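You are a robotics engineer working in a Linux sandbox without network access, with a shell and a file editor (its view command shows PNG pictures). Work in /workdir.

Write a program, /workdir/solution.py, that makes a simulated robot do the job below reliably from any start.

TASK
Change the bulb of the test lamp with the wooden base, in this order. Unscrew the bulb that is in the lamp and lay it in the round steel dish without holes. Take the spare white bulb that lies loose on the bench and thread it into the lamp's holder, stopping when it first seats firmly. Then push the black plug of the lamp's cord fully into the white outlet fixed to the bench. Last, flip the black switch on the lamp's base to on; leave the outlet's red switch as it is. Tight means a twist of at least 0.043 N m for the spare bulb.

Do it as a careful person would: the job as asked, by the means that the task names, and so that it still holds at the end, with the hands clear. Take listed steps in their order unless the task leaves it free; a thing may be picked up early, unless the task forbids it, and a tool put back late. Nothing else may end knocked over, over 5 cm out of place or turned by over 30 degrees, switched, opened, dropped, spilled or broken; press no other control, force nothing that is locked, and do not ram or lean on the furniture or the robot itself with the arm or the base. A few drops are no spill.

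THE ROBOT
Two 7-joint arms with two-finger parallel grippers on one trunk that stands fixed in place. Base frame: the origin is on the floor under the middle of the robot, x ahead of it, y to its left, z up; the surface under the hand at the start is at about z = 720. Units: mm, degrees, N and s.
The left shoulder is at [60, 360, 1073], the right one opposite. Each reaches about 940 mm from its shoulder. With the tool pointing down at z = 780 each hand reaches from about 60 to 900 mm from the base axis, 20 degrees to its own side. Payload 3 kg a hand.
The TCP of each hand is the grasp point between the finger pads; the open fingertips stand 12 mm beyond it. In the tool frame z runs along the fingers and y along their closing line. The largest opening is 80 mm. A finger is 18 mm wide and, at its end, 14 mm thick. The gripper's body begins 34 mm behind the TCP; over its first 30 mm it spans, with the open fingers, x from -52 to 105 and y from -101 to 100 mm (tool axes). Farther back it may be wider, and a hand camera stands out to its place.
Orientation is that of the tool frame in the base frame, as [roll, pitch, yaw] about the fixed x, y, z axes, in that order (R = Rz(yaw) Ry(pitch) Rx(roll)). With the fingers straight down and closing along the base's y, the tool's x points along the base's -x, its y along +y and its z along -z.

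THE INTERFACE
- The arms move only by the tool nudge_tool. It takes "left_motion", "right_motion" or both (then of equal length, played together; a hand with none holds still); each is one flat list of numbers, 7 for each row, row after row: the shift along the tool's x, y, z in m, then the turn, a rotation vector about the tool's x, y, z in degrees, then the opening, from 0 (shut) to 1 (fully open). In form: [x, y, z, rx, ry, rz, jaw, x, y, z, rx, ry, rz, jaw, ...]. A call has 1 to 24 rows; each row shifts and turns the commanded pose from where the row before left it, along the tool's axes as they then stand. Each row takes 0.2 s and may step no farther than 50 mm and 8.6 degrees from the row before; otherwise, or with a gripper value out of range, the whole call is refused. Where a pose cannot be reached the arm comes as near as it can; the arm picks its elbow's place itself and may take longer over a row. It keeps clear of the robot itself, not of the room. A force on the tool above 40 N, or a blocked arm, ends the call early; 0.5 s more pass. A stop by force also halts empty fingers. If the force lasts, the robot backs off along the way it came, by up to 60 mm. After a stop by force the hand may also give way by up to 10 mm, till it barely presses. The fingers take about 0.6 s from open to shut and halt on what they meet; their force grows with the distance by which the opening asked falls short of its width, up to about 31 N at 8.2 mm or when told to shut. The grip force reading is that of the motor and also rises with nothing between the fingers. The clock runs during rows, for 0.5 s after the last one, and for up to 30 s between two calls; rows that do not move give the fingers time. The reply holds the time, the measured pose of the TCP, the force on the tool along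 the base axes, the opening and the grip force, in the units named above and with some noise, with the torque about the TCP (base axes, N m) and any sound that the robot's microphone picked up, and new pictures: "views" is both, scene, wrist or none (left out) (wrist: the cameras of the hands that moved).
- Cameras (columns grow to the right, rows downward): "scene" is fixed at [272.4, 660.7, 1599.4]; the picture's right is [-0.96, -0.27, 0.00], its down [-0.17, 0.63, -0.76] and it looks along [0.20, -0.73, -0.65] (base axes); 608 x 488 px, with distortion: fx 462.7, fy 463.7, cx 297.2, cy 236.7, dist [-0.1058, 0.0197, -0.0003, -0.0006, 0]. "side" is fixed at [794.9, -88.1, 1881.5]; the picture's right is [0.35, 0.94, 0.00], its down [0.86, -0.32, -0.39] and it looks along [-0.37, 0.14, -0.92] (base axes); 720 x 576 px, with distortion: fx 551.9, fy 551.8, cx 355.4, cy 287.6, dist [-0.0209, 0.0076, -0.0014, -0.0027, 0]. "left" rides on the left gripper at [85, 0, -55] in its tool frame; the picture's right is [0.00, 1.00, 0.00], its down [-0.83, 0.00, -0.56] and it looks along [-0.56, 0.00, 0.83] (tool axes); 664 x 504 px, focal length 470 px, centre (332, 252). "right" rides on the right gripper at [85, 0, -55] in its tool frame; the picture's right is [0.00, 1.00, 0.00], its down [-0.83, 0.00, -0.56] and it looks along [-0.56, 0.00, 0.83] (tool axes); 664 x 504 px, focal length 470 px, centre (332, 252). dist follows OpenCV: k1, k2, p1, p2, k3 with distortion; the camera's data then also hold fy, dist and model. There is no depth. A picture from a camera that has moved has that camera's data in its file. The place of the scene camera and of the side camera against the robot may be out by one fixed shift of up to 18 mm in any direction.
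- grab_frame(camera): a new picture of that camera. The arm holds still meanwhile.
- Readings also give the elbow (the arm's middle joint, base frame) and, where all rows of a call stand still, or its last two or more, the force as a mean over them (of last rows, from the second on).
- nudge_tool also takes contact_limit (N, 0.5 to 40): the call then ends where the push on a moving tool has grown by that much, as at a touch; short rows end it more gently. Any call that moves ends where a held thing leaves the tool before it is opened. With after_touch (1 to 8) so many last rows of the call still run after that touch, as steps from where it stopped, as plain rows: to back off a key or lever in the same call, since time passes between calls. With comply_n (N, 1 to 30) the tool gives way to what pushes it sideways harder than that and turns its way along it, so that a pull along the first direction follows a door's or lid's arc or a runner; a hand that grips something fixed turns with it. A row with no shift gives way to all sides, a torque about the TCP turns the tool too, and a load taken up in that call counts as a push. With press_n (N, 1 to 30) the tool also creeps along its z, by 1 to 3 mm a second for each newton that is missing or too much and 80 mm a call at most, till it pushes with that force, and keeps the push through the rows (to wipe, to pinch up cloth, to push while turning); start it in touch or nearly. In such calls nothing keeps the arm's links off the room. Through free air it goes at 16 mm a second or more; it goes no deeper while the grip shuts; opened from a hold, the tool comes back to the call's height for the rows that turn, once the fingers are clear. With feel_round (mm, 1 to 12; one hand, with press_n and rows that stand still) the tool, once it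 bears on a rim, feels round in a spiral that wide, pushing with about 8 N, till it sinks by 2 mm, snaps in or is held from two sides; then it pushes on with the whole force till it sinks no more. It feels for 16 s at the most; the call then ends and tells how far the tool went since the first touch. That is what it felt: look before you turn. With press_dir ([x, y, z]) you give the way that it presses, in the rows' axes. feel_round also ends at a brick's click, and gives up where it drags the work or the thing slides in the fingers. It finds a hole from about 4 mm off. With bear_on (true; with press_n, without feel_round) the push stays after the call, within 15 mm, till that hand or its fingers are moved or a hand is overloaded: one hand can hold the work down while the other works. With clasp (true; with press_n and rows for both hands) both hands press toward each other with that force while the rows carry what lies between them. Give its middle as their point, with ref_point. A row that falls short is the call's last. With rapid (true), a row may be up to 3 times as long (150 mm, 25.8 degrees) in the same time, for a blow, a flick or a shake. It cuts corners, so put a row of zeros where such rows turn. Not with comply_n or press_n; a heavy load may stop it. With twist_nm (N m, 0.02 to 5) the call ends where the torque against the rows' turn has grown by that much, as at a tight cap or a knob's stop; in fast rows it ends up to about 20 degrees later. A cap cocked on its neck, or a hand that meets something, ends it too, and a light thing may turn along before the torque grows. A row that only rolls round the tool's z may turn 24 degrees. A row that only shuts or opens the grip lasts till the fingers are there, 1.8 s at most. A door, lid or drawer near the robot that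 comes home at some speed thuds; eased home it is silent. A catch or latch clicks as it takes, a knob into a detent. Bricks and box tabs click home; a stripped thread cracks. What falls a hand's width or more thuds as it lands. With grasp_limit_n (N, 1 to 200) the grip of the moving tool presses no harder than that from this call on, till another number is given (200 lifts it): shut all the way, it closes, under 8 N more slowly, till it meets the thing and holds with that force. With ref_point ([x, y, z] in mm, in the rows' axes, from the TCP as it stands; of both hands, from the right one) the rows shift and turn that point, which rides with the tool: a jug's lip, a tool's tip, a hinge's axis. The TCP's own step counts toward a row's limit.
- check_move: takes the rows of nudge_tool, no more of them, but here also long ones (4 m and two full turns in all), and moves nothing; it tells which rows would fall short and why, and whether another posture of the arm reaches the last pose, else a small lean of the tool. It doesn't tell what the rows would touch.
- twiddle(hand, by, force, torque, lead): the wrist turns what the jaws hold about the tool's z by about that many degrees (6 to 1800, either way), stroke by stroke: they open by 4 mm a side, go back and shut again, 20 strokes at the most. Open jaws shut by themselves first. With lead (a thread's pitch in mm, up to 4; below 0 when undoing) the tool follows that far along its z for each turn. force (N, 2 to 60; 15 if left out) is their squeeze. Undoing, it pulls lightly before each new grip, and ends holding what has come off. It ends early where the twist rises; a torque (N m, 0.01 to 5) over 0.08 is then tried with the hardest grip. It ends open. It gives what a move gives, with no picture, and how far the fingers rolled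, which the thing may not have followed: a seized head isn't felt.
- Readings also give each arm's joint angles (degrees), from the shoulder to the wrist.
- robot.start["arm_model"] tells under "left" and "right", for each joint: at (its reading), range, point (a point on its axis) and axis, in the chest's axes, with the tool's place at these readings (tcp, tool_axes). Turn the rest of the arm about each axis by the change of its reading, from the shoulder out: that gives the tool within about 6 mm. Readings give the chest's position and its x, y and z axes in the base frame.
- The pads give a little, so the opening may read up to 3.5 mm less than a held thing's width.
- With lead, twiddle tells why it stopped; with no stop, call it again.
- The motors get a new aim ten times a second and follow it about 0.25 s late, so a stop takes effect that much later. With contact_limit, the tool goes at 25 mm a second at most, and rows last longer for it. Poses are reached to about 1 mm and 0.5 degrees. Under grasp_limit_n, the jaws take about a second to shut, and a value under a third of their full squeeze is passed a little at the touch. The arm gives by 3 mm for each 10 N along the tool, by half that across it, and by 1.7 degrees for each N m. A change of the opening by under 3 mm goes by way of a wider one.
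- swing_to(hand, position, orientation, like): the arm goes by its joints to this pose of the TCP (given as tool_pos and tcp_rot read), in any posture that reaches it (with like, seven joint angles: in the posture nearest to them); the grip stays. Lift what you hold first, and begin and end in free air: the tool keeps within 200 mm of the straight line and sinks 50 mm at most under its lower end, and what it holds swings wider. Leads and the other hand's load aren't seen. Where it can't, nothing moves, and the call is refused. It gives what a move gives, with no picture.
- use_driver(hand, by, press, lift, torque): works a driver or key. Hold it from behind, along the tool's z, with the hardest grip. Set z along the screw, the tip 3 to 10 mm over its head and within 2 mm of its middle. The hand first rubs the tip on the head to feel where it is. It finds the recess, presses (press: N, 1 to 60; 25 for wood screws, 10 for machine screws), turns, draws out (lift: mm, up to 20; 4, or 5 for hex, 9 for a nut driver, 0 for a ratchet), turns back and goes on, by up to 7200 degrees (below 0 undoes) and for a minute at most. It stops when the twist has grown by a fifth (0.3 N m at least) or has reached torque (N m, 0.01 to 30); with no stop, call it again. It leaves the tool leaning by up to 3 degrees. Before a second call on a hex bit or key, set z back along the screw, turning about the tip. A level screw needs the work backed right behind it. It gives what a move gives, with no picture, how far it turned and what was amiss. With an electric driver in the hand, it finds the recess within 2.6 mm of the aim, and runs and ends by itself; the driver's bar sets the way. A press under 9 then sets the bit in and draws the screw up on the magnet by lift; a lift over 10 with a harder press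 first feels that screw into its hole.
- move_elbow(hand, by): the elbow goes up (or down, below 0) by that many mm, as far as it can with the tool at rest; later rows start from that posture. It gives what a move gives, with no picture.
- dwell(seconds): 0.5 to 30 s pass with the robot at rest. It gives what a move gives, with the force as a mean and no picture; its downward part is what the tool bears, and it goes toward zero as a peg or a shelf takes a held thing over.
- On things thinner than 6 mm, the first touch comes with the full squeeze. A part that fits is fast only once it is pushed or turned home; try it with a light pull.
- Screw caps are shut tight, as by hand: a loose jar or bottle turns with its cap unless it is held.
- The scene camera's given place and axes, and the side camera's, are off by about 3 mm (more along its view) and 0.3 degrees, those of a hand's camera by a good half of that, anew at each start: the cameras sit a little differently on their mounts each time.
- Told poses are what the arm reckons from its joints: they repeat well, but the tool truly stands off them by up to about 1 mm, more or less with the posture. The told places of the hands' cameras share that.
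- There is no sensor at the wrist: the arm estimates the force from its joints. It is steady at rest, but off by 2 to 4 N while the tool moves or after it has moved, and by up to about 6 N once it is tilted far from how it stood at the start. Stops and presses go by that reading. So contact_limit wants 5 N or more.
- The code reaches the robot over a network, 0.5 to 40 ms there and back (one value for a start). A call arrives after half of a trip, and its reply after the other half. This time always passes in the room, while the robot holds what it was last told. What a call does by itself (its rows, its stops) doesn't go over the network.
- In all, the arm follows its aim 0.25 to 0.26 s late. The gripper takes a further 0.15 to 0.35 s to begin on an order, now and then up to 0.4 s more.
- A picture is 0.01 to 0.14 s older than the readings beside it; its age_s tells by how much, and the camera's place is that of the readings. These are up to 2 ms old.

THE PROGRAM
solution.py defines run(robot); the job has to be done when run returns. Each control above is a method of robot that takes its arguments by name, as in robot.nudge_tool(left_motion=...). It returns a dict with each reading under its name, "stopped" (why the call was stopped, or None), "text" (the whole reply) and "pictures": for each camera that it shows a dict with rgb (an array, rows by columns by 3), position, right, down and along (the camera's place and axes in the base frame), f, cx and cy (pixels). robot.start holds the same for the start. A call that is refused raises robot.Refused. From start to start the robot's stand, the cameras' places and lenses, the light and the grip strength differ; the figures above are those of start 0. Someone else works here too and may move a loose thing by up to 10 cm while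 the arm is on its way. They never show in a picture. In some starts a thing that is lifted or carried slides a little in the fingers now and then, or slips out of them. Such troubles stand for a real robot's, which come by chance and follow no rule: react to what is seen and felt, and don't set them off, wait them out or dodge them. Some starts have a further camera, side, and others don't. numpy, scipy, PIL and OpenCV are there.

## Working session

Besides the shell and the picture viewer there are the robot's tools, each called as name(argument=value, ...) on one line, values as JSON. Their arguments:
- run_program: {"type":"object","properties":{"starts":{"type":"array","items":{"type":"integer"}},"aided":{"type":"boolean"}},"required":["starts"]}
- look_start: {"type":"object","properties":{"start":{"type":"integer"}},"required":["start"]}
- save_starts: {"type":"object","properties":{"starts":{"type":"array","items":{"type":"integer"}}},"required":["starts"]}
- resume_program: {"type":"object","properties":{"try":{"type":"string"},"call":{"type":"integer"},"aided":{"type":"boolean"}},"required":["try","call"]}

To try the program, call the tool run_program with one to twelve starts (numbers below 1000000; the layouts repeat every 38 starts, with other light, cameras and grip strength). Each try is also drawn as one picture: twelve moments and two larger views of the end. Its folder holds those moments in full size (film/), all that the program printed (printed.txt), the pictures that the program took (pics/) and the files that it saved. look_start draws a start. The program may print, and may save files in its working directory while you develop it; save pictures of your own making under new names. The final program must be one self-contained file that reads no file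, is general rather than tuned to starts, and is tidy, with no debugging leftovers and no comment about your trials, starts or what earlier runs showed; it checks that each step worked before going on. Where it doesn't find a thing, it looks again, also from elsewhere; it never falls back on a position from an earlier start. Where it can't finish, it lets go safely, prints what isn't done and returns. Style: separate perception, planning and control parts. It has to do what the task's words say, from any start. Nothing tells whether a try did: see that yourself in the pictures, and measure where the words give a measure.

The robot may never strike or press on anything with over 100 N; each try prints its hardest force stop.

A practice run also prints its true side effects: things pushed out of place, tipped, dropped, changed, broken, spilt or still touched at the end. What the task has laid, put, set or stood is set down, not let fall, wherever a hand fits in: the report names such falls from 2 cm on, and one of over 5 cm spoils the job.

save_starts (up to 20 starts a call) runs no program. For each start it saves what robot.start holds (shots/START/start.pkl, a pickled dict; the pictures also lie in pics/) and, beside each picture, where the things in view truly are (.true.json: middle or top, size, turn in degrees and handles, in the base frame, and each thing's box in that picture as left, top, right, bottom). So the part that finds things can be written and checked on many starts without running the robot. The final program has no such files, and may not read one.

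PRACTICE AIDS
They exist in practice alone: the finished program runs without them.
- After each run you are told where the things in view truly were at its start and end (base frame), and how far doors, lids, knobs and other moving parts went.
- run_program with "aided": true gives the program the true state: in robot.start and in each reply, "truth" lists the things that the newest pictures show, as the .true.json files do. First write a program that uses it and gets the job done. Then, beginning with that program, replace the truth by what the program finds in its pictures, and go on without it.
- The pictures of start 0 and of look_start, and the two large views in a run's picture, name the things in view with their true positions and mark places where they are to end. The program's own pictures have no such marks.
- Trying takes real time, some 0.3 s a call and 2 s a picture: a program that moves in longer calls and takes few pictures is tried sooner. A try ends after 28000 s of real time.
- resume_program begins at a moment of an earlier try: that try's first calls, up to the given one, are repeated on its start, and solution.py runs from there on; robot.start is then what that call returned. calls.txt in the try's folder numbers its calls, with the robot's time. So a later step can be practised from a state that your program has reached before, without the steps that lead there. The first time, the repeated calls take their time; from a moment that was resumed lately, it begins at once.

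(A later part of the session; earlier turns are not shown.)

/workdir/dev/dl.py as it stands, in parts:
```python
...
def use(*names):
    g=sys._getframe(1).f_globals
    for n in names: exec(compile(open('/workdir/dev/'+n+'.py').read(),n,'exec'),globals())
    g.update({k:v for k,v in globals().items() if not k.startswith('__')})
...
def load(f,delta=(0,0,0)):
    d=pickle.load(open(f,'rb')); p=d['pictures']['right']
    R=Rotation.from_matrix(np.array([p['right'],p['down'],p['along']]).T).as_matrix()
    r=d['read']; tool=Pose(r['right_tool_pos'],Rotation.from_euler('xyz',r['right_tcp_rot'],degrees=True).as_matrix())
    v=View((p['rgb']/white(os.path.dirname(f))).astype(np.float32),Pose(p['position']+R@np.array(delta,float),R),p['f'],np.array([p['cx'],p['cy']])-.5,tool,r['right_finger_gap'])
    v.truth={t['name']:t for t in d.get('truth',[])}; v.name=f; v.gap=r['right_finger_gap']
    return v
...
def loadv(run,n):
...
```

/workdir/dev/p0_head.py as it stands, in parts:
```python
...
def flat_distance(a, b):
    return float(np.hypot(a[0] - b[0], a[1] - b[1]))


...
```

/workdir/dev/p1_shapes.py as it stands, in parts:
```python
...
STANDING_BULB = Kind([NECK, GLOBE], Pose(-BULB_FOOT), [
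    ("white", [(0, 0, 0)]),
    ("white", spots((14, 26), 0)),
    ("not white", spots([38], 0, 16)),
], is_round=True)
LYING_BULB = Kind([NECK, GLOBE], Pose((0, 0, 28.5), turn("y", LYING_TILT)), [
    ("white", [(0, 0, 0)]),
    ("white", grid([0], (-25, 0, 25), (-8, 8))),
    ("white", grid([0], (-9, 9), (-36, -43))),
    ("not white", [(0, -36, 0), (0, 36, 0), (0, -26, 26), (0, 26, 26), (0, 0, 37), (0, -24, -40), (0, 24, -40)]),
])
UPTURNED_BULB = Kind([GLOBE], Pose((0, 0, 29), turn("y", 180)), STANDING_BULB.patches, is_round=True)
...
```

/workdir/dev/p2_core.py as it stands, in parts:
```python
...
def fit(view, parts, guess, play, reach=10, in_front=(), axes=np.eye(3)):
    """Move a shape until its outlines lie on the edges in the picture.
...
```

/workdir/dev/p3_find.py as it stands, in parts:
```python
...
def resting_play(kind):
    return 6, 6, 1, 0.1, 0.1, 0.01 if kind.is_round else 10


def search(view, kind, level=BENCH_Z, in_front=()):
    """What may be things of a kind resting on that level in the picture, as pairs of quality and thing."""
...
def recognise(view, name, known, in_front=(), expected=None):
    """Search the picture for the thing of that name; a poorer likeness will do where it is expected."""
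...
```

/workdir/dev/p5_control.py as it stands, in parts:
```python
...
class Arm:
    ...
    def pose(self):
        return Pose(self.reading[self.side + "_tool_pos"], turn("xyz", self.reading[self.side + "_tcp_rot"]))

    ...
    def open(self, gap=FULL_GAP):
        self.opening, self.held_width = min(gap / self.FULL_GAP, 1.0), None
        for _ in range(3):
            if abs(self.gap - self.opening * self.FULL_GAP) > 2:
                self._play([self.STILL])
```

```bash
cd /workdir/dev; cat p6_job.py
```

```text
# ----------------------------------------------------------------------------------------------------------------------
# The job
# ----------------------------------------------------------------------------------------------------------------------

GLOBE_WIDTHS, PLUG_WIDTHS, PLUG_OR_CORD_WIDTHS = (53, 62), (23, 31), (2, 40)
BULB_OPENING, PLUG_OPENING = 67.0, 45.0
TURNING_GRIP, CARRYING_GRIP, FULL_GRIP = 18, 25, 200
DAMPING = 0.7  # the share of a small error that one correction takes out, as the arm overshoots
ATTEMPTS = 8


@dataclass
class Load:
    """What the hand carries: its shape, its pose in the tool's frame, and how it can rest on a level surface."""
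    parts: list
    grip: Pose
    rest: Pose


class Job:
    def __init__(self, robot):
        self.arm, self.idle_arm = Arm(robot, "right"), Arm(robot, "left")
        self.eye = Eye(robot, self.arm)
        self.things = {}
        self.bare = np.empty((0, 3))
        self.load = None
        self.failed_grips = []
        self.holder_is_empty = False
        self.spare_is_tight = False
        self.plug_lies_badly = False
        self.plug_may_be_in = False

    # Getting about and finding things

    def relief(self, margin, but=()):
        return Relief([thing for name, thing in self.things.items() if name not in but], margin)

    def carried(self, tool):
        return solids(self.load.parts, tool @ self.load.grip) if self.load else []

    def travel(self, goal):
        points = np.vstack([hand_points(self.arm.gap), *self.carried(Pose())])
        self.arm.move(*self.relief(12).route(self.arm.pose, goal, points))

    def rise_to(self, goal):
        self.arm.move(self.arm.pose.at_height(max(self.arm.pose.p[2], READY.p[2])), goal)

    def pick(self, options, gap=Arm.FULL_GAP, but=()):
        """The first of these tool poses that keeps clear of the things and can be reached."""
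        relief, points = self.relief(4, but), hand_points(gap)
        for pose in options:
            if relief.is_clear([pose], points) and self.arm.reaches([pose]):
                return pose
        raise Trouble("the hand cannot get to where it is needed")

    def pick_grip(self, name, grips, gap):
        return self.pick((a for a in grips if not any(are_alike(a, b) for b in self.failed_grips)), gap, [name])

    def view_of(self, thing, distance=230):
        return self.pick(viewpoints(thing.pose.p, distance, self.eye.mount))

    def open_spots(self, but=None):
        return open_spots(self.bare, [thing for name, thing in self.things.items() if name != but])

    def look_round(self, wanted):
        """Look over the bench from one place after another till the wanted thing is seen, noting the others too."""
        for overlook in OVERLOOKS:
            self.rise_to(overlook)
            view = self.eye.look()
            if self.load is None:
                self.bare = bare_spots(view)
            for name in dict.fromkeys(["lamp", "outlet", "dish", "plug", wanted]):
                thing = recognise(view, name, self.things, self.carried(view.tool))
                if thing and (name not in self.things or flat_distance(thing.pose.p, self.things[name].pose.p) > 8):
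                    self.things[name] = thing
            if wanted in self.things:
                return self.things[wanted]
        raise Trouble(f"the {wanted} is nowhere to be seen")

    def home_in(self, name, station):
        """Go to the pose that station gives for the thing and look, until the thing is where it was expected."""
        for _ in range(4):
            expected = self.things.get(name) or self.look_round(name)
            self.travel(station(expected))
            view = self.eye.look()
            in_front = self.carried(view.tool)
            if name == "lamp" and not self.holder_is_empty:
                in_front += solids(BULB, expected.pose.raised(SEATED_HEIGHT))
            del self.things[name]
            seen = follow(view, expected, in_front) or recognise(view, name, self.things, in_front, expected)
            if seen:
                self.things[name] = seen
                if seen.kind is expected.kind and flat_distance(seen.pose.p, expected.pose.p) < 8:
                    return seen, view
        raise Trouble(f"the {name} does not stay where it was seen")

    def take(self, name, parts, grip, force, widths, slack=3):
        """Go the last of the way to the grip and shut the fingers on the thing."""
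        self.failed_grips.append(grip)
        self.arm.ease_to(grip, slack)
        self.arm.close(force, widths)
        self.failed_grips.clear()
        thing = self.things.pop(name)
        self.load = Load(parts, self.arm.pose.inverse() @ thing.pose, Pose(thing.kind.rest.p, thing.pose.R))

    def set_down(self, goal):
        """Lower the load till it rests, which it should do at the goal, and let go of it."""
        self.arm.move(goal.raised(22), step=12)
        if not self.arm.lean(goal.raised(-10), 5):
            raise Trouble("nothing took the load's weight")
        self.release()

    def release(self):
        self.load = None
        self.arm.open(self.arm.gap + 14)
        self.arm.move(backed_off(self.arm.pose, 50), step=12)
        self.arm.open()

    def park(self, options):
        goal = self.pick(options, self.arm.gap + 14)
        self.travel(goal.raised(50))
        self.set_down(goal)
        return goal

    def let_go(self):
        """Put down what the hand carries, open it and take it up."""
        if self.load and self.arm.holds:
            self.arm.move(self.arm.pose.raised(30), step=10)
            resting = self.load.rest @ self.load.grip.inverse()
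            self.park(map(resting.shifted, self.open_spots()))
        elif self.arm.pose.p[2] < BENCH_Z + 160:
            self.release()
        self.load = None
        self.arm.open()
        self.rise_to(READY.raised(80))
        self.arm.regain_posture()

    # The lamp

    @staticmethod
    def over_lamp(lamp, yaw=45.0):
        return hand(lamp.pose.p, yaw).at_height(BENCH_Z + 175)

    def watch_lamp(self, view, bulb=None, turned=0.0):
        pose = follow_lamp(view, self.things["lamp"].pose, bulb, turned)
        if pose is None:
            raise Trouble("the lamp is not where it was")
        self.things["lamp"] = Thing(LAMP_KIND, pose)
        return pose

    def check_holder(self, name):
        """Look whether the holder has a bulb in it, and if so note it under that name."""
        lamp, view = self.home_in("lamp", self.over_lamp)
        bulb = bulb_in_holder(view, lamp.pose)
        self.holder_is_empty = bulb is None
        if bulb:
            self.things[name] = Thing(STANDING_BULB, bulb)

    def grip_in_holder(self, name, yaw):
        """Grip the bulb in the holder from above. Returns how many degrees of thread it is from its seat."""
        lamp = self.things["lamp"].pose
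        grip = hand(lamp.p, yaw).at_height(self.things[name].pose.p[2] + 1)
        if self.arm.pose.p[2] > grip.p[2] + 20:
            self.arm.move(grip.at_height(self.arm.pose.p[2]))
            self.arm.ease_to(grip)
        else:
            self.arm.roll([wrist_yaw(self.arm.pose) - yaw], 22)
        for _ in range(4):
            view = self.eye.look()
            lamp = self.watch_lamp(view)
            bulb = bulb_in_holder(view, lamp)
            if bulb is None:
                raise Trouble("the bulb is not in the holder")
            error = np.r_[lamp.p[:2], bulb.p[2] + 1] - view.tool.p
            if np.hypot(*error[:2]) < 0.7 and abs(error[2]) < 1.5 and view.tool.tilt > 179.6:
                break
            self.arm.move(hand(view.tool.p + DAMPING * error, yaw))
        self.things[name] = Thing(STANDING_BULB, bulb)
        self.arm.close(TURNING_GRIP, GLOBE_WIDTHS)
        return (bulb.p[2] - lamp.p[2] - SEATED_HEIGHT) / THREAD_PITCH * 360

    def survey(self):
        self.idle_arm.move(OUT_OF_THE_WAY)
        for name in ("spare bulb", "lamp", "outlet", "dish", "plug"):
            if name not in self.things:
                self.look_round(name)
        sightings = [self.home_in("lamp", lambda lamp: self.over_lamp(lamp, yaw)) for yaw in (135, 50, -35)]
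        views = [view for _, view in sightings]
        if not self.eye.calibrate(views, [self.watch_lamp(view).p for view in views]):
            raise Trouble("the views of the lamp do not agree")

    # Either bulb

    def pick_up_bulb(self, name, tilt):
        def grip_on(bulb):
            return self.pick_grip(name, bulb_grips(bulb.pose, tilt), BULB_OPENING)

        self.home_in(name, self.view_of)
        bulb, _ = self.home_in(name, lambda bulb: backed_off(grip_on(bulb), 70))
        grip = grip_on(bulb)
        if bulb.kind is LYING_BULB:
            self.arm.open(BULB_OPENING)
        self.travel(backed_off(grip, 45))
        self.take(name, BULB, grip, CARRYING_GRIP, GLOBE_WIDTHS)
        self.arm.move(grip.raised(15), step=8)

    def fetch_bulb(self, name, tilt, leeway):
        """Get the bulb into a grip that gives it about that tilt under an upright hand, regripping in the open."""
        for _ in range(4):
            self.pick_up_bulb(name, tilt)
            grip = self.load.grip
            if abs(180 - grip.tilt - tilt) < leeway:
                return
            kind = STANDING_BULB if 180 - grip.tilt < 55 else LYING_BULB
            goal = self.park(pose for spot in self.open_spots() for pose in bulb_set_downs(grip, spot, kind.rest.tilt))
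            self.things[name] = Thing(kind, goal @ grip)
        raise Trouble(f"the {name} cannot be gripped as it has to be")

    # The old bulb

    def unscrew(self):
        thread = (LOOSE_HEIGHT - SEATED_HEIGHT) / THREAD_PITCH * 360
        to_go = max(thread - self.grip_in_holder("old bulb", STROKE_YAWS[0]), 0) + 120
        while True:
            stroke = min(to_go, STROKE_YAWS[1] - STROKE_YAWS[0])
            before = self.watch_lamp(self.eye.look(), turned=15)
            self.arm.roll([-15], 6, press_n=8)
            if abs(wrap(self.watch_lamp(self.eye.look(), turned=15).heading - before.heading)) > 10:
                self.arm.roll([15], 6)
                raise Trouble("the lamp turns along with the bulb")
            self.arm.roll([15 - stroke], 14, press_n=4)
            self.arm.open()
            to_go -= stroke
            if to_go < 40:
                return
            self.grip_in_holder("old bulb", STROKE_YAWS[0])

    def lift_out_of_holder(self):
        self.arm.roll([wrist_yaw(self.arm.pose)], 22)
        lamp = self.watch_lamp(self.eye.look(), turned=15)
        bulb = Pose(lamp.p).raised(LOOSE_HEIGHT)
        self.things["old bulb"] = Thing(STANDING_BULB, bulb)
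        grip = self.pick_grip("old bulb", bulb_grips(bulb, LYING_TILT), Arm.FULL_GAP)
        self.arm.move(grip)
        self.take("old bulb", BULB, grip, TURNING_GRIP, GLOBE_WIDTHS)
        self.load.rest = LYING_BULB.rest
        start = self.arm.pose
        self.arm.move(start.raised(7), step=3)
        seen = follow_lamp(self.eye.look(), lamp, bulb.raised(7))
        if seen is None or seen.p[2] - lamp.p[2] > 3:
            self.arm.lean(start, 5)
            self.release()
            raise Trouble("the bulb still hangs in its thread")
        self.arm.move(start.raised(40), step=10)
        self.holder_is_empty = True

    def old_bulb_is_in_dish(self):
        dish, view = self.home_in("dish", lambda dish: self.view_of(dish, 280))
        bulb = bulb_in_dish(view, dish.pose)
        if bulb:
            self.things["old bulb"] = bulb
        return bulb is not None

    def remove_old_bulb(self):
        self.check_holder("old bulb")
        if not self.holder_is_empty:
            self.unscrew()
            self.lift_out_of_holder()
        elif self.old_bulb_is_in_dish():
            return
        else:
            self.fetch_bulb("old bulb", LYING_TILT, 38)

        def laid(dish):
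            floor = dish.pose.at_height(BENCH_Z + DISH_FLOOR).p
            return self.pick(bulb_set_downs(self.load.grip, floor, LYING_TILT - 4), but=["dish"])

        dish, _ = self.home_in("dish", lambda dish: laid(dish).raised(70))
        self.set_down(laid(dish))
        if not self.old_bulb_is_in_dish():
            raise Trouble("the old bulb is not in the dish")

    # The spare bulb

    def watch_bulb(self, view):
        bulb = held_bulb(view, self.load.grip)
        if bulb is None:
            raise Trouble("the bulb does not sit in the fingers as it should")
        self.load.grip = view.tool.inverse() @ bulb
        return bulb

    def line_up_with_holder(self, aside):
        """Bring the bulb upright over the holder's mouth. Returns the tool pose at which its foot is at the rim."""
        for height in (12, 5, 3, 3, 3, 3):
            view = self.eye.look()
            bulb = self.watch_bulb(view)
            foot = bulb(BULB_FOOT)
            error = self.watch_lamp(view, bulb)((*aside, HOLDER_RIM)) - foot
            if np.hypot(*error[:2]) < 0.5 and error[2] > -6:
                break
            righting = turn_between(bulb.R[:, 2], UP) if bulb.tilt > 0.7 else np.eye(3)
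            shift = error * (DAMPING, DAMPING, 1) + height * UP
            self.arm.move(Pose(foot + shift, righting) @ Pose(-foot) @ view.tool, step=5)
        return self.arm.pose.at_height(view.tool.p[2] + error[2])

    def put_into_holder(self):
        def station(lamp):
            bulb = self.over_lamp(lamp) @ self.load.grip
            R = turn_between(bulb.R[:, 2], UP) @ self.over_lamp(lamp).R
            return Pose(lamp.pose((0, 0, HOLDER_RIM + 30)) - R @ self.load.grip(BULB_FOOT), R)

        self.watch_bulb(self.eye.look())
        self.home_in("lamp", station)
        self.holder_is_empty = False
        for aside in ((0, 0), (0, 0), (0.7, 0), (-0.7, 0), (0, 0.7), (0, -0.7)):
            on_rim = self.line_up_with_holder(aside)
            self.arm.touch(on_rim.raised(-6), 5)
            if self.arm.pose.p[2] > on_rim.p[2] - 3:
                self.arm.roll([-40, 60, -20], 8, press_n=3)
            if self.arm.pose.p[2] < on_rim.p[2] - 3:
                self.arm.lean(self.arm.pose.at_height(on_rim.p[2] - 18), 5)
                view = self.eye.look()
                bulb = self.watch_bulb(view)
                if bulb.p[2] - self.watch_lamp(view, bulb).p[2] < LOOSE_HEIGHT + 3:
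                    self.things["spare bulb"], self.load = Thing(STANDING_BULB, bulb), None
                    self.arm.open()
                    return
            self.arm.move(on_rim.raised(8), step=4)
        raise Trouble("the bulb does not go into the holder")

    def lamp_follows(self, angle, **options):
        """Turn the bulb in by that angle, and tell whether it took the lamp along."""
        before = self.things["lamp"].pose
        self.arm.roll([angle], 10, THREAD_PITCH, **options)
        return wrap(before.heading - self.watch_lamp(self.eye.look(), turned=-angle).heading) > 2.5

    def screw_in(self):
        """Turn the bulb till it is seated.

        The wrist cannot feel so small a twist. But the lamp stands loose, and the twist that makes it turn on the
        bench under a light push is somewhat more than the one asked for: the bulb is tight once the lamp follows.
        """
        for _ in range(6):
            to_go = self.grip_in_holder("spare bulb", STROKE_YAWS[1] - 20)
            self.arm.move(self.arm.pose.raised(-1))
            self.watch_lamp(self.eye.look(), turned=-15)
            while wrist_yaw(self.arm.pose) > STROKE_YAWS[0]:
                angle = 24 if to_go > 100 else 8
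                to_go -= angle
                if self.lamp_follows(angle) and self.lamp_follows(5, press_n=4):
                    if to_go > 200:
                        self.arm.roll([wrist_yaw(self.arm.pose) - STROKE_YAWS[1]], 10, THREAD_PITCH)
                        raise Trouble("the bulb binds before it is seated")
                    self.spare_is_tight = True
                    self.release()
                    return
            self.arm.open()
        raise Trouble("the bulb turns without seating")

    def fit_spare_bulb(self):
        if not self.holder_is_empty:
            self.check_holder("spare bulb")
        if self.holder_is_empty:
            self.fetch_bulb("spare bulb", 0, 12)
            self.put_into_holder()
        if not self.spare_is_tight:
            self.screw_in()
        lamp, view = self.home_in("lamp", self.over_lamp)
        bulb = bulb_in_holder(view, lamp.pose)
        if bulb is None or bulb.p[2] > lamp.pose.p[2] + SEATED_HEIGHT + 2:
            raise Trouble("the spare bulb is not down on its seat")

    # The plug

    def grasp_plug(self, grip, widths, slack):
        self.arm.open(PLUG_OPENING)
        self.arm.move(grip.raised(22 + slack), step=15)
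        self.take("plug", PLUG_KIND.parts, grip, FULL_GRIP, widths, slack)
        self.arm.move(grip.raised(47 + slack), step=12)

    def room_for_plug(self, plug, grip):
        """A lie for the plug that suits the slanted grip, and the tool pose that lays it there from this grip."""
        relief, points = self.relief(8, ["plug"]), hand_points(PLUG_OPENING)
        for spot in self.open_spots(but="plug"):
            for change in (0, 30, -30, 60, -60):
                laid = Pose(spot, turn("z", plug.heading + change)) @ PLUG_KIND.rest
                poses = [(laid @ plug.inverse() @ grip).at_height(BENCH_Z + PLUG_GRIP_HEIGHT), plug_grip(laid)]
                if relief.is_clear(poses, points) and self.arm.reaches(poses):
                    return laid, poses[0]
        raise Trouble("there is no room to lay the plug")

    def shift_plug(self):
        plug, _ = self.home_in("plug", self.view_of)
        grip = self.pick_grip("plug", steep_plug_grips(plug.pose), PLUG_OPENING)
        laid, goal = self.room_for_plug(plug.pose, grip)
        self.travel(grip.raised(60))
        self.grasp_plug(grip, PLUG_OR_CORD_WIDTHS, slack=16)
        self.park([goal])
        self.things["plug"] = Thing(PLUG_KIND, laid)

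    def pick_up_plug(self):
        """Take the plug with the slanted grip. If that failed last time, lay it elsewhere first."""
        def grip_on(plug):
            return self.pick([plug_grip(plug.pose)], PLUG_OPENING, ["plug"])

        if self.plug_lies_badly:
            self.shift_plug()
        self.plug_lies_badly = True
        self.home_in("plug", self.view_of)
        plug, _ = self.home_in("plug", lambda plug: grip_on(plug).raised(70))
        self.grasp_plug(grip_on(plug), PLUG_WIDTHS, slack=3)
        self.plug_lies_badly = False

    def watch_plug(self, view):
        plug = held_plug(view, self.load.grip)
        if plug is None:
            raise Trouble("the plug does not sit in the fingers as it should")
        self.load.grip = view.tool.inverse() @ plug
        return plug

    def watch_outlet(self, view, plug):
        outlet = follow(view, self.things["outlet"], solids(PLUG_KIND.parts, plug))
        if outlet is None:
            raise Trouble("the outlet cannot be made out")
        self.things["outlet"] = outlet
        return outlet

    def plug_home(self, outlet):
        """The tool pose at which the plug in the fingers is fully in the outlet."""
        options = [plugged_in(outlet.pose, facing) @ self.load.grip.inverse() for facing in (0, 180)]
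        return self.pick(options, self.arm.gap, ["outlet"])

    def line_up_with_outlet(self, aside):
        """Bring the pins just over the outlet's holes. Returns the tool pose at which the plug is fully in."""
        self.travel(self.plug_home(self.things["outlet"]).raised(55))
        view = self.eye.look()
        outlet = self.watch_outlet(view, view.tool @ self.load.grip)
        for height in (12, 5, 3, 3, 3, 3):
            pins = self.watch_plug(view)(PIN_TIPS)
            error = outlet.pose((*aside, OUTLET_FACE)) - pins
            if np.hypot(*error[:2]) < 0.4 and error[2] > -6:
                break
            righting = self.plug_home(outlet).R @ view.tool.R.T if height > 3 else np.eye(3)
            shift = error * (DAMPING, DAMPING, 1) + height * UP
            self.arm.move(Pose(pins + shift, righting) @ Pose(-pins) @ view.tool, step=8)
            view = self.eye.look()
        return view.tool.raised(outlet.pose.p[2] + OUTLET_FACE - view.tool(self.load.grip.p)[2])

    def enter_outlet(self):
        for aside in ((0, 0), (0, 0), (1.2, 0), (-1.2, 0), (2.4, 0), (-2.4, 0), (0, 1.2), (0, -1.2)):
            home = self.line_up_with_outlet(aside)
            self.plug_may_be_in = True
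            self.arm.lean(home.raised(8), 10)
            if self.arm.pose.p[2] < home.p[2] + PIN_TIPS[0] - 4:
                self.arm.touch(self.arm.pose.at_height(home.p[2]), 12)
                return
            self.arm.move(self.arm.pose.raised(15), step=5)
        raise Trouble("the pins do not go into the outlet")

    def regrip_plug(self, gap):
        lying = PLUG_KIND.rest.raised(BENCH_Z)
        grip = plugged_in(self.things["outlet"].pose, 0).raised(gap + 2) @ lying.inverse() @ plug_grip(lying, 45)
        self.arm.open(PLUG_OPENING)
        self.arm.move(backed_off(grip, 45), step=12)
        self.arm.ease_to(grip)
        self.arm.close(FULL_GRIP, PLUG_WIDTHS)

    def measure_plug_gap(self):
        outlet = self.things["outlet"].pose
        self.travel(hand(outlet((-35, 0, 105)), outlet.heading, -35))
        view = self.eye.look()
        return plug_gap(view, self.watch_outlet(view, plugged_in(outlet, 0)).pose)

    def plug_in(self):
        gap = self.measure_plug_gap() if self.plug_may_be_in else None
        if gap is None:
            self.pick_up_plug()
            self.enter_outlet()
        else:
            self.regrip_plug(gap)
        self.arm.press_down(28)
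        self.release()
        gap = self.measure_plug_gap()
        if gap is None or gap > 1.0:
            raise Trouble("the plug is not fully in")
        self.things["plug"] = Thing(PLUG_KIND, plugged_in(self.things["outlet"].pose, 0))

    # The switch

    def switch_on(self):
        def press_on(lamp):
            return self.pick(switch_presses(lamp.pose), but=["lamp", "spare bulb"])

        def before(lamp, distance, height):
            return press_on(lamp).shifted(lamp.pose.R @ (-distance, 0, height))

        lamp, view = self.home_in("lamp", lambda lamp: before(lamp, 50, 50))
        if not is_lit(view, lamp.pose):
            self.arm.move(before(lamp, 15, 15), step=12)
            self.arm.ease_to(before(lamp, 0, 6))
            self.arm.touch(before(lamp, 0, -8), 9)
            self.arm.move(before(lamp, 10, 15), before(lamp, 50, 50), step=10)
            if not is_lit(self.eye.look(), lamp.pose):
                raise Trouble("the lamp does not light")
        self.arm.move(self.arm.pose.shifted((-40, 0, 150)))


def attempt(job, action):
    """Do an action. Returns None, or what went wrong."""
    try:
        action()
        return None
    except (Trouble, job.arm.robot.Refused) as trouble:
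        print(f"Setback: {trouble}.")
        return trouble


def carry_out(job, step):
    """Try a step till it works, letting go after each failure. Returns None, or what went wrong last."""
    for _ in range(ATTEMPTS):
        problem = attempt(job, step)
        if problem is None:
            break
        if attempt(job, job.let_go):
            attempt(job, job.let_go)
    return problem


def run(robot):
    job = Job(robot)
    steps = [
        ("finding the things", job.survey),
        ("laying the old bulb in the dish", job.remove_old_bulb),
        ("threading the spare bulb in", job.fit_spare_bulb),
        ("plugging the lamp in", job.plug_in),
        ("switching the lamp on", job.switch_on),
    ]
    for i, (_, step) in enumerate(steps):
        problem = carry_out(job, step)
        if problem:
            print(f"Stopped, as {problem}. Not done: {', '.join(name for name, _ in steps[i:])}.")
            return
    print("Done: the old bulb lies in the dish, and the lamp is lit.")
```

```bash
cd /workdir/dev; cat dl.py wrap.py x_bulb.py; cat /tmp/bash_jobs.1000/1b145c62f515/stdout | head -60
```

```text
"""dev helpers"""
import pickle, glob, os, sys, numpy as np, cv2
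from dataclasses import dataclass
def use(*names):
    g=sys._getframe(1).f_globals
    for n in names: exec(compile(open('/workdir/dev/'+n+'.py').read(),n,'exec'),globals())
    g.update({k:v for k,v in globals().items() if not k.startswith('__')})
@dataclass
class Part:
    tone:str
    vertices:np.ndarray
    shaded_below:float=-1e9
_w={}
def white(run):
    if run not in _w:
        im=pickle.load(open(run+'/over.pkl','rb'))['pictures']['right']['rgb'].astype(np.float32)
        im=cv2.blur(im,(5,5)).reshape(-1,3); m=im.min(1)
        lo,hi=np.percentile(m,[95,99]); c=np.median(im[(m>=lo)&(m<=hi)],0); _w[run]=c/c.mean()*255
    return _w[run]
def load(f,delta=(0,0,0)):
    d=pickle.load(open(f,'rb')); p=d['pictures']['right']
    R=Rotation.from_matrix(np.array([p['right'],p['down'],p['along']]).T).as_matrix()
    r=d['read']; tool=Pose(r['right_tool_pos'],Rotation.from_euler('xyz',r['right_tcp_rot'],degrees=True).as_matrix())
    v=View((p['rgb']/white(os.path.dirname(f))).astype(np.float32),Pose(p['position']+R@np.array(delta,float),R),p['f'],np.array([p['cx'],p['cy']])-.5,tool,r['right_finger_gap'])
    v.truth={t['name']:t for t in d.get('truth',[])}; v.name=f; v.gap=r['right_finger_gap']
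    return v
RUNS=sorted(glob.glob('/workdir/runs/013_start*'))+['/workdir/runs/012_start%d'%i for i in (1,2,3,4,6)]
def draw(v,items,size=500,pad=15,text='',in_front=()):
    pts=[]
    for parts,pose in items:
        for part,px,n,pl in visible_outlines(v,parts,pose,in_front):
            o,s=v.edges(part.tone,px,n,2); pts+=[(p,(abs(a)<1.3)&(b>LEAST_EDGE)) for p,a,b in zip(px,o,s)]
    P=np.array([p for p,_ in pts]) if pts else np.array([[0,0],[664,504]]); c=(P.min(0)+P.max(0))/2; w=(P.max(0)-P.min(0)).max()+2*pad; k=size/w
    M=np.array([[k,0,size/2-k*c[0]],[0,k,size/2-k*c[1]]])
    im=cv2.warpAffine(np.clip(v.image[...,::-1]*255,0,255).astype(np.uint8),M,(size,size),flags=cv2.INTER_CUBIC)
    for p,ok in pts: cv2.circle(im,tuple(np.rint((M[:,:2]@p+M[:,2])*16).astype(int)),14,(0,255,0) if ok else (0,0,255),-1,cv2.LINE_AA,4)
    cv2.putText(im,'/'.join(getattr(v,'name','').split('/')[-2:])[4:-4]+' '+text,(3,12),0,.42,(0,255,255),1); return im
def sheet(ims,cols,out='/tmp/m.png'):
    ims=list(ims)
    while len(ims)%cols: ims.append(ims[0]*0)
    cv2.imwrite(out,np.vstack([np.hstack(ims[i:i+cols]) for i in range(0,len(ims),cols)]))
def calibrate(build,phi,cases,fixed=(),rounds=4,prior=1.0,minsup=.4):
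    """cases: list of dict(view,guess,play,front,[pick]); refines phi (dict)."""
    keys=[k for k in phi if k not in fixed]; phi=dict(phi); phi0=dict(phi)
    for it in range(rounds):
        base=build(**phi); alt=[build(**{**phi,k:phi[k]+.05}) for k in keys]
        H=np.eye(len(keys))/prior**2; g=np.array([phi0[k]-phi[k] for k in keys])/prior**2; sup=[]; res=[]
        for c in cases:
            v=c['view']; idx=c.get('pick',range(len(base))); parts=[base[i] for i in idx]
            pose,s=fit([v],parts,c['guess'],c['play'],c.get('reach',10),c.get('front',())); c['pose']=pose; c['sup']=s; sup.append(s)
            if s<minsup: continue
            A=[];b=[];w=[]
            for part,px,n,pl in visible_outlines(v,parts,pose,c.get('front',())):
                i=[j for j,q in enumerate(base) if q is part][0]
                o,st=v.edges(part.tone,px,n,3 if it<rounds-2 else 2)
                loc=v.camera.inverse()(pl); sl=np.c_[n,-(n*loc[:,:2]).sum(1)/loc[:,2]]; sl=(sl*v.focal/loc[:,2:])@v.camera.R.T
                uv=v.project(pose(part.vertices)); t=np.c_[-n[:,1],n[:,0]]
                i1=np.argmax((n+1e-3*t)@uv.T,1); i0=np.argmax((n-1e-3*t)@uv.T,1)
                L=((uv[i1]-uv[i0])*t).sum(1); fr=np.clip(((px-uv[i0])*t).sum(1)/np.where(abs(L)<1e-6,1,L),0,1)[:,None]
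                J=np.stack([((((a[i].vertices-part.vertices)[i0]*(1-fr)+(a[i].vertices-part.vertices)[i1]*fr)@pose.R.T)*sl).sum(1)/.05 for a in alt],1)
                A.append(np.c_[sl,np.cross(pl-pose.p,sl),J]); b.append(o); w.append(np.clip(st/LEAST_EDGE-.7,0,3)/3/(1+(o/(1.0 if it<rounds-2 else .6))**2))
            A,b,w=map(np.concatenate,(A,b,w)); res.append(np.sqrt((w*b*b).sum()/w.sum()))
            N=(A.T*w)@A; r=(A.T*w)@b; pl=np.array(c['play'],float); st=1/np.r_[pl[:3],np.radians(pl[3:])]**2
            N[:6,:6]+=np.diag(st); r[:6]-=st*np.r_[pose.p-c['guess'].p,Rotation.from_matrix(pose.R@c['guess'].R.T).as_rotvec()]
            K=N[6:,:6]@np.linalg.inv(N[:6,:6]); H+=N[6:,6:]-K@N[:6,6:]; g+=r[6:]-K@r[:6]
        d=np.linalg.solve(H,g)*1.3
        for k,x in zip(keys,d): phi[k]+=x
        print(it,'sup %.2f min %.2f res %.3f step %.2f'%(np.mean(sup),min(sup),np.mean(res),abs(d).max()),flush=True)
    print({k:round(float(x),2) for k,x in phi.items()})
    return phi
def loadv(run,n):
    if not run.startswith('/'): run='/workdir/runs/'+run
    d=pickle.load(open('%s/v%03d.pkl'%(run,n),'rb'))
    rgb=cv2.imdecode(d['png'],1)
    v=View(np.float32(rgb)/d['white'],Pose(*d['cam']),d['f'],d['c'],Pose(*d['tool']),d['gap'])
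    v.truth={t['name']:t for t in d.get('truth') or []}; v.name='%s/v%03d.pkl'%(run,n); v.gap=d['gap']; v.rgb=rgb; v.d=d
    v.things={k:Pose(*x) for k,x in d['things'].items()}; v.grip=d['grip'] and Pose(*d['grip'])
    return v


# ---- dev wrapper ----
_run=run
def run(robot):
    import sys,pickle,traceback,time
    np.set_printoptions(precision=1,suppress=True,linewidth=220)
    real=sys.stdout; log=open('log.txt','w',buffering=1)
    class Tee:
        def write(s,t): real.write(t); log.write(t)
        def flush(s): pass
    sys.stdout=Tee()
    S=dict(n=0,t=0,truth={},job=None,calls=0)
    def L(*a): print('%6.1f c%d'%(S['t'],S['calls']),*a,file=log)
    def fmt(x):
        if isinstance(x,Pose): return 'P%s h%.1f t%.1f'%(x.p,x.heading,x.tilt)
        if isinstance(x,Thing): return fmt(x.pose)
        if isinstance(x,View): return 'v%d'%x.n
        if isinstance(x,(tuple,list)) and len(x)<5: return '('+', '.join(map(fmt,x))+')'
        if isinstance(x,(float,np.floating)): return '%.2f'%x
        if isinstance(x,(str,int,bool,np.bool_)) or x is None: return str(x)
        if isinstance(x,np.ndarray) and x.size<7: return str(x)
        return '_'
    def trace(o,n,enter=False):
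        f=o[n] if isinstance(o,dict) else getattr(o,n)
        def g(*a,**k):
            if enter: L('>>',n,*[fmt(x) for x in a[1:]]); HOOK(n,a)
            r=f(*a,**k)
            if not enter: L('  ',n,*[y for y in map(fmt,a) if y!='_' and (y[0]!='P' or not isinstance(o,dict))],k or '','->',fmt(r))
            return r
        if isinstance(o,dict): o[n]=g
        else: setattr(o,n,g)
    G=globals()
    for n in 'recognise follow follow_lamp bulb_in_holder bulb_in_dish held_bulb held_plug plug_gap is_lit'.split(): trace(G,n)
    for n in [n for n in vars(Job) if not n.startswith('_') and n not in('relief','carried','choose','pick','view_of','open_spots','pick_grip','over_lamp','watch_lamp','watch_bulb','watch_plug','travel','lamp_follows','plug_home','watch_outlet','rise_to') and callable(vars(Job)[n])]: trace(Job,n,True)
    trace(Eye,'calibrate')
    ji=Job.__init__
    def ji2(s,r): ji(s,r); S['job']=s
    Job.__init__=ji2
    class Rb:
        start=robot.start; Refused=robot.Refused
        def nudge_tool(s,**k):
            k=MOTION(k); r=robot.nudge_tool(**k); S['t']=r['clock']; S['calls']+=1; S['J']=r['right_joint angles']
            ex=[x for x in r['text'].split('\n') if not x.startswith(('left_','right_','chest','clock','stopped')) and 'joints allow' not in x]
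            L('    mv',sys._getframe(2).f_code.co_name,{a:b for a,b in k.items() if 'motion' not in a and a!='press_dir'} or '',r['right_tool_pos'],r['right_tcp_rot'],'F',r['right_ft_force'],'Tz',r['right_torque'][2],'g',r['right_finger_gap'],'j1',S['J'][0],(r['stopped'] or '')[:70],ex or '')
            return r
        def swing_to(s,**k):
            r=robot.swing_to(**k); S['t']=r['clock']; S['calls']+=1; L('    swing',S.get('J'),'->',r['right_joint angles'],r['right_tool_pos'],r['stopped']); return r
        def check_move(s,**k):
            r=robot.check_move(**k); S['calls']+=1; L('    chk',r['text'][:160].replace('\n',' | ')); return r
        def grab_frame(s,**k):
            r=robot.grab_frame(**k); S['calls']+=1; S['raw']=r
            for t in r.get('truth',[]):
                if t['name'] in('test lamp','lamp bulb','spare bulb','parts dish','black lamp plug','lamp switch'):
                    v=(t.get('centre',t.get('top')),t.get('yaw',t.get('now')),t.get('tilt'))
                    if S['truth'].get(t['name'])!=v: L('      TRUE',t['name'],*v)
                    S['truth'][t['name']]=v
            return r
        def __getattr__(s,n): return getattr(robot,n)
    lk=Eye.look
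    def look(s):
        v=lk(s); S['n']+=1; v.n=S['n']; j=S['job']
        pickle.dump(dict(cam=(v.camera.p,v.camera.R),tool=(v.tool.p,v.tool.R),f=v.focal,c=v.centre,gap=s.arm.gap,white=s.white,truth=S['raw'].get('truth'),
            png=cv2.imencode('.png',S['raw']['pictures']['right']['rgb'])[1],things={k:(t.pose.p,t.pose.R) for k,t in j.things.items()},grip=j.load and (j.load.grip.p,j.load.grip.R)),open('v%03d.pkl'%v.n,'wb'))
        return v
    Eye.look=look
    G.update(S=S,L=L,fmt=fmt)
    try: MAIN(Rb())
    except Exception: traceback.print_exc(file=sys.stdout)
    print('t=%.0f pics=%d calls=%d'%(S['t'],S['n'],S['calls']),'mount',S['job'].eye.mount.p)
    sys.stdout=real
def HOOK(name,args): pass
def MAIN(robot): _run(robot)
def MOTION(k): return k
import random
X=dict(arm=None,spare=['drop','topple'],old=['drop','abort'])
def HOOK(name,args):
    job=args[0]
    if name=='home_in' and args[1]=='dish' and job.load and X['old']:
        m=X['old'].pop(); print('INJECT old',m)
        if m=='drop': X['arm']=0
        else: raise Trouble('test')
    if name=='put_into_holder' and X['spare']:
        m=X['spare'].pop(); print('INJECT spare',m)
        if m=='drop': X['arm']=0
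        elif m=='abort': raise Trouble('test')
        else:
            a=job.arm; p=a.pose.raised(-14); a.move(Pose(p.p,turn('z',random.uniform(-45,90))@p.R@turn('y',random.choice([-25,25])))); job.release(); raise Trouble('test')
    if name=='line_up_with_outlet' and X.setdefault('plug',2)>0: X['arm']=0; X['plug']-=1; print('INJECT plug drop')
def MOTION(k):
    if X['arm'] is not None:
        X['arm']=None
        m=np.array(k['right_motion']).reshape(-1,7); n=len(m); i=random.randrange(0,min(n*2//3+1,18))
        m=np.vstack([m,np.zeros((max(0,i+7-n),7))]); m[i:i+3,6]=0.9 if S['job'].arm.gap>45 else 0.55
        k=dict(k,right_motion=m.ravel().tolist())
    return k
   5.3 c3    recognise v1 spare bulb ()  -> P[ 342.8 -149.7  790.1] h0.0 t0.0
 213.7 c153    recognise v39 spare bulb ()  -> None
 215.7 c155    recognise v40 spare bulb ()  -> None
 217.7 c157    recognise v41 spare bulb ()  -> None
 219.8 c159    recognise v42 spare bulb ()  -> None
 221.7 c161    recognise v43 spare bulb ()  -> None
 223.7 c163    recognise v44 spare bulb ()  -> None
 225.8 c165    recognise v45 spare bulb ()  -> P[655.5 518.7 748.8] h-88.0 t76.0
```

```bash
cd /workdir/dev; cat > /tmp/t.py <<'E'
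import sys,time,re; sys.path.insert(0,'/workdir/dev')
from dl import *; use('p0_head','p1_shapes','p2_core','p3_find','p4_plan')
np.set_printoptions(precision=1,suppress=True)
def show(run,n,name):
    v=loadv(run,n); t=v.truth.get(name)
    if not t: return
    c=t['centre']; out=[]
    for K in (STANDING_BULB,LYING_BULB,UPTURNED_BULB):
        h=[(q,x) for q,x in search(v,K) if flat_distance(x.pose.p,c)<60]
        q,x=max(h,key=lambda a:a[0],default=(0,None)); out.append('%.2f/%.2f'%(q,fit(v,K.parts,x.pose,resting_play(K),7)[1] if x else 0))
    print(run,n,'tilt',t.get('tilt'),'h %.0f'%(v.camera.p[2]-720),out,flush=True)
for run,name,key in (('024_start2','lamp bulb','old bulb'),('024_start0','spare bulb','spare bulb'),('024_start4','spare bulb','spare bulb')):
    L=open('/workdir/runs/%s/log.txt'%run).read().split('\n'); ns=[]; on=False
    for l in L:
        if '>> home_in' in l: on=key in l
        m=re.search(r'(follow|recognise) v(\d+)',l)
        if m and ((on and m[1]=='follow') or key in l): ns.append(int(m[2]))
    for n in sorted(set(ns))[:12]: show(run,n,name)
E
timeout 300 python3 -u /tmp/t.py
```

```text
024_start2 29 tilt 76 h 599 ['0.52/0.54', '1.00/1.00', '0.79/0.81']
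024_start2 30 tilt 76 h 257 ['0.17/0.17', '1.00/1.00', '0.59/0.64']
024_start2 31 tilt 76 h 155 ['0.09/0.11', '0.93/0.93', '0.35/0.38']
024_start2 34 tilt 180 h 600 ['0.40/0.44', '0.67/0.75', '0.98/1.00']
024_start2 35 tilt 180 h 255 ['0.13/0.15', '0.49/0.59', '0.93/0.98']
024_start2 36 tilt 180 h 154 ['0.12/0.24', '0.28/0.32', '0.66/0.81']
024_start2 39 tilt 180 h 254 ['0.12/0.16', '0.46/0.54', '0.94/0.99']
024_start2 40 tilt 180 h 153 ['0.23/0.28', '0.27/0.31', '0.52/0.60']
024_start2 43 tilt 165 h 252 ['0.22/0.24', '0.78/0.77', '0.83/0.87']
024_start2 44 tilt 165 h 155 ['0.12/0.15', '0.14/0.15', '0.53/0.59']
024_start2 45 tilt 165 h 600 ['0.54/0.58', '0.64/0.71', '0.92/0.97']
024_start2 46 tilt 165 h 161 ['0.16/0.20', '0.15/0.24', '0.46/0.51']
024_start0 36 tilt 0 h 299 ['1.00/1.00', '0.24/0.23', '0.29/0.29']
024_start0 37 tilt 0 h 197 ['0.97/1.00', '0.22/0.24', '0.14/0.22']
024_start0 39 tilt 76 h 256 ['0.16/0.19', '1.00/1.00', '0.65/0.68']
024_start0 40 tilt 76 h 182 ['0.13/0.16', '1.00/1.00', '0.59/0.61']
024_start0 41 tilt 0 h 296 ['1.00/1.00', '0.24/0.27', '0.27/0.27']
024_start0 42 tilt 0 h 197 ['1.00/1.00', '0.21/0.25', '0.15/0.22']
024_start0 48 tilt 0 h 297 ['1.00/1.00', '0.21/0.24', '0.23/0.22']
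024_start0 49 tilt 0 h 197 ['0.98/1.00', '0.25/0.32', '0.15/0.17']
024_start4 36 tilt 0 h 299 ['1.00/1.00', '0.21/0.23', '0.26/0.25']
024_start4 37 tilt 0 h 195 ['1.00/1.00', '0.22/0.26', '0.14/0.22']
024_start4 39 tilt 76 h 258 ['0.13/0.14', '0.97/0.97', '0.61/0.63']
024_start4 40 tilt 76 h 180 ['0.11/0.13', '1.00/1.00', '0.54/0.56']
024_start4 41 tilt 0 h 298 ['1.00/1.00', '0.23/0.22', '0.22/0.22']
024_start4 42 tilt 0 h 194 ['0.97/1.00', '0.19/0.26', '0.15/0.21']
024_start4 45 tilt 80 h 256 ['0.17/0.20', '0.92/0.97', '0.62/0.65']
024_start4 46 tilt 80 h 180 ['0.15/0.18', '0.82/0.82', '0.59/0.61']
024_start4 47 tilt 0 h 296 ['1.00/1.00', '0.21/0.21', '0.25/0.26']
```

```bash
cd /workdir/dev; cat > /tmp/t.py <<'E'
import sys,time,re; sys.path.insert(0,'/workdir/dev')
from dl import *; use('p0_head','p1_shapes','p2_core','p3_find','p4_plan')
np.set_printoptions(precision=1,suppress=True)
for f in sorted(glob.glob('/workdir/runs/*/v001.pkl')):
    run=f.split('/')[-2]
    try: v=loadv(run,1)
    except Exception as e: print(run,e); continue
    out=[]
    for K in (STANDING_BULB,LYING_BULB,UPTURNED_BULB):
        h=[(q,x) for q,x in search(v,K) if abs(x.pose.p[0]-340)<50 and -220<x.pose.p[1]<0]
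        q,x=max(h,key=lambda a:a[0],default=(0,None)); out.append('%.2f'%q)
    known={}
    for n in ('lamp','outlet','dish','plug','spare bulb'):
        t=recognise(v,n,known)
        if t: known[n]=t
    s=known.get('spare bulb')
    print(run,out,s and s.pose.p,s and s.pose.tilt,flush=True)
E
timeout 500 python3 -u /tmp/t.py
```

```text
015_start0 ['1.00', '0.48', '0.55'] [340.6 -51.  789.6] 0.0010528261522448296
015_start1 ['1.00', '0.55', '0.59'] [ 343.  -149.7  790.1] 0.0004340328607660727
015_start2 ['1.00', '0.52', '0.41'] [342.8 -99.8 789.6] 0.00034753621575304094
016_start18 ['1.00', '0.52', '0.56'] [ 341.2 -152.6  790. ] 0.0003038138854729667
016_start19 ['1.00', '0.58', '0.53'] [337.8 -99.8 789.5] 0.000197723727973492
016_start20 ['1.00', '0.55', '0.53'] [ 341.7 -147.6  790.2] 0.00031971628698801983
016_start21 ['1.00', '0.48', '0.45'] [341.9 -99.4 790. ] 0.00018488093264368792
016_start22 ['1.00', '0.52', '0.39'] [ 342.9 -148.7  789.4] 0.000663257946239691
016_start23 ['1.00', '0.58', '0.53'] [ 338.8 -101.4  790.1] 0.000710199074447338
016_start24 ['1.00', '0.54', '0.47'] [ 339.2 -151.6  790. ] 0.0009359205188539968
016_start25 ['1.00', '0.45', '0.52'] [ 338.9 -100.3  790.1] 0.0007265774249361168
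016_start26 ['1.00', '0.58', '0.53'] [ 339.9 -148.2  789.7] 0.0005450948584691402
016_start27 ['1.00', '0.56', '0.47'] [ 341.8 -102.3  789.6] 0.0007192023182612317
016_start28 ['1.00', '0.55', '0.69'] [ 339.2 -148.4  789. ] 0.0007498013986256736
016_start29 ['1.00', '0.57', '0.61'] [340.9 -98.9 789.6] 0.00015406060971056803
017_start0 ['1.00', '0.48', '0.44'] [339.7 -50.5 789.7] 0.0008725817279663704
017_start1 ['1.00', '0.58', '0.44'] [ 342.3 -150.1  790.1] 0.0002691540885237722
017_start2 ['1.00', '0.47', '0.58'] [ 341.7 -100.5  789.6] 0.0007983737753097507
017_start3 ['1.00', '0.46', '0.66'] [340.6 -50.7 789.7] 0.0008111429286115835
018_start0 ['1.00', '0.48', '0.44'] [339.7 -50.5 789.7] 0.0008725817279663704
018_start1 ['1.00', '0.55', '0.61'] [ 342.4 -149.8  790. ] 0.00045206649443133706
018_start2 ['1.00', '0.50', '0.41'] [342.4 -99.7 789.5] 0.0006444865759123462
018_start3 ['1.00', '0.47', '0.62'] [340.4 -50.7 789.7] 0.00036142266429154215
019_start0 ['1.00', '0.48', '0.44'] [339.7 -50.5 789.7] 0.0008725817279663704
019_start1 ['1.00', '0.52', '0.67'] [ 342.4 -149.8  790. ] 0.00023728457120075202
019_start2 ['1.00', '0.46', '0.58'] [ 342.1 -100.2  789.5] 0.00016069553294110656
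019_start3 ['1.00', '0.47', '0.66'] [340.5 -50.2 789.5] 0.0004923728236636634
021_start0 ['1.00', '0.48', '0.62'] [340.  -50.9 789.7] 0.0006461594505458262
021_start1 ['1.00', '0.59', '0.38'] [ 342.8 -149.7  790.1] 0.00043959560597766
021_start2 ['1.00', '0.54', '0.52'] [ 342.3 -100.6  789.5] 0.001002549498025435
021_start3 ['1.00', '0.46', '0.66'] [340.3 -50.6 789.7] 0.0010196988633482732
021_start4 ['1.00', '0.49', '0.62'] [ 341.9 -153.5  789.7] 0.00027659894443445016
021_start5 ['1.00', '0.56', '0.41'] [ 338.5 -103.   789.6] 0.00041260946789081245
021_start6 ['1.00', '0.46', '0.44'] [338.6 -51.8 789.2] 5.644599700613625e-05
021_start7 ['1.00', '0.58', '0.64'] [ 339.9 -147.9  789.9] 0.000474596021318164
022_start0 ['1.00', '0.48', '0.62'] [340.  -50.9 789.7] 0.0006461594505458262
022_start1 ['1.00', '0.58', '0.45'] [ 342.3 -149.8  790. ] 0.00044625091383416766
022_start2 ['1.00', '0.54', '0.56'] [ 342.4 -100.9  789.5] 0.0006598046480028219
022_start3 ['1.00', '0.46', '0.66'] [340.3 -50.6 789.7] 0.0010196988633482732
022_start4 ['1.00', '0.51', '0.66'] [ 341.4 -153.1  789.7] 0.0006203204633840776
022_start5 ['1.00', '0.49', '0.42'] [ 338.4 -103.1  789.6] 0.0006824941782524832
022_start6 ['1.00', '0.49', '0.56'] [338.4 -51.9 789.2] 0.00024210768659946866
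022_start7 ['1.00', '0.58', '0.64'] [ 339.9 -147.9  789.9] 0.000474596021318164
023_start0 ['1.00', '0.48', '0.66'] [340.1 -50.7 789.7] 0.0004171582069532962
023_start1 ['1.00', '0.52', '0.67'] [ 342.4 -149.8  790. ] 0.00023728457120075202
023_start2 ['1.00', '0.46', '0.58'] [ 342.1 -100.2  789.5] 0.00016069553294110656
023_start3 ['1.00', '0.46', '0.67'] [340.3 -50.6 789.7] 0.000990342468488307
023_start4 ['1.00', '0.49', '0.62'] [ 341.9 -153.5  789.7] 0.00027659894443445016
023_start6 ['1.00', '0.46', '0.55'] [338.5 -51.9 789.2] 0.0005262744137678049
024_start0 ['1.00', '0.48', '0.62'] [340.  -50.9 789.7] 0.0006461594505458262
024_start1 ['1.00', '0.59', '0.38'] [ 342.8 -149.7  790.1] 0.00043959560597766
024_start2 ['1.00', '0.54', '0.52'] [ 342.3 -100.6  789.5] 0.001002549498025435
024_start4 ['1.00', '0.51', '0.66'] [ 341.4 -153.1  789.7] 0.0006203204633840776
024_start5 ['1.00', '0.56', '0.41'] [ 338.5 -103.1  789.6] 0.0002588032831410902
024_start6 ['1.00', '0.46', '0.50'] [338.6 -51.7 789.2] 0.0007652812829820225
```

```bash
cd /workdir/dev; cat ed.py; cat build.sh; python3 - <<'E'
import json,glob
for s in range(38):
    f=glob.glob('/workdir/shots/%d/pics/*scene*.true.json'%s)
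    d=json.load(open(f[0])); d=d if isinstance(d,list) else d.get('things',d)
    print(s,[ (t.get('centre') or t.get('top'))[1] for t in d if t['name']=='spare bulb'],end='; ')
E
```

```text
def sub(f,a,b,n=1):
    s=open(f).read(); assert s.count(a)>=1,(f,a)
    if n==1: assert s.count(a)==1,(f,a,s.count(a))
    open(f,'w').write(s.replace(a,b))
def between(f,a,b,new):
    """replace from the start of a up to the start of b"""
    s=open(f).read(); assert s.count(a)==1,(a,s.count(a)); i=s.index(a); j=s.index(b,i+1) if b else len(s)
    open(f,'w').write(s[:i]+new+s[j:])
#!/bin/bash
# build.sh final | dev [extra files]
cd /workdir/dev
cat p0_head.py p1_shapes.py p2_core.py p3_find.py p4_plan.py p5_control.py p6_job.py > ../solution.py
if [ "$1" = dev ]; then shift; cat wrap.py "$@" >> ../solution.py; fi
cd .. && python3 -c "import solution" && wc -l solution.py; rm -rf __pycache__
0 []; 1 []; 2 []; 3 []; 4 []; 5 []; 6 []; 7 []; 8 []; 9 []; 10 []; 11 []; 12 []; 13 []; 14 []; 15 []; 16 []; 17 []; 18 []; 19 []; 20 []; 21 []; 22 []; 23 []; 24 []; 25 []; 26 []; 27 []; 28 []; 29 []; 30 []; 31 []; 32 []; 33 []; 34 []; 35 []; 36 []; 37 []; 
```

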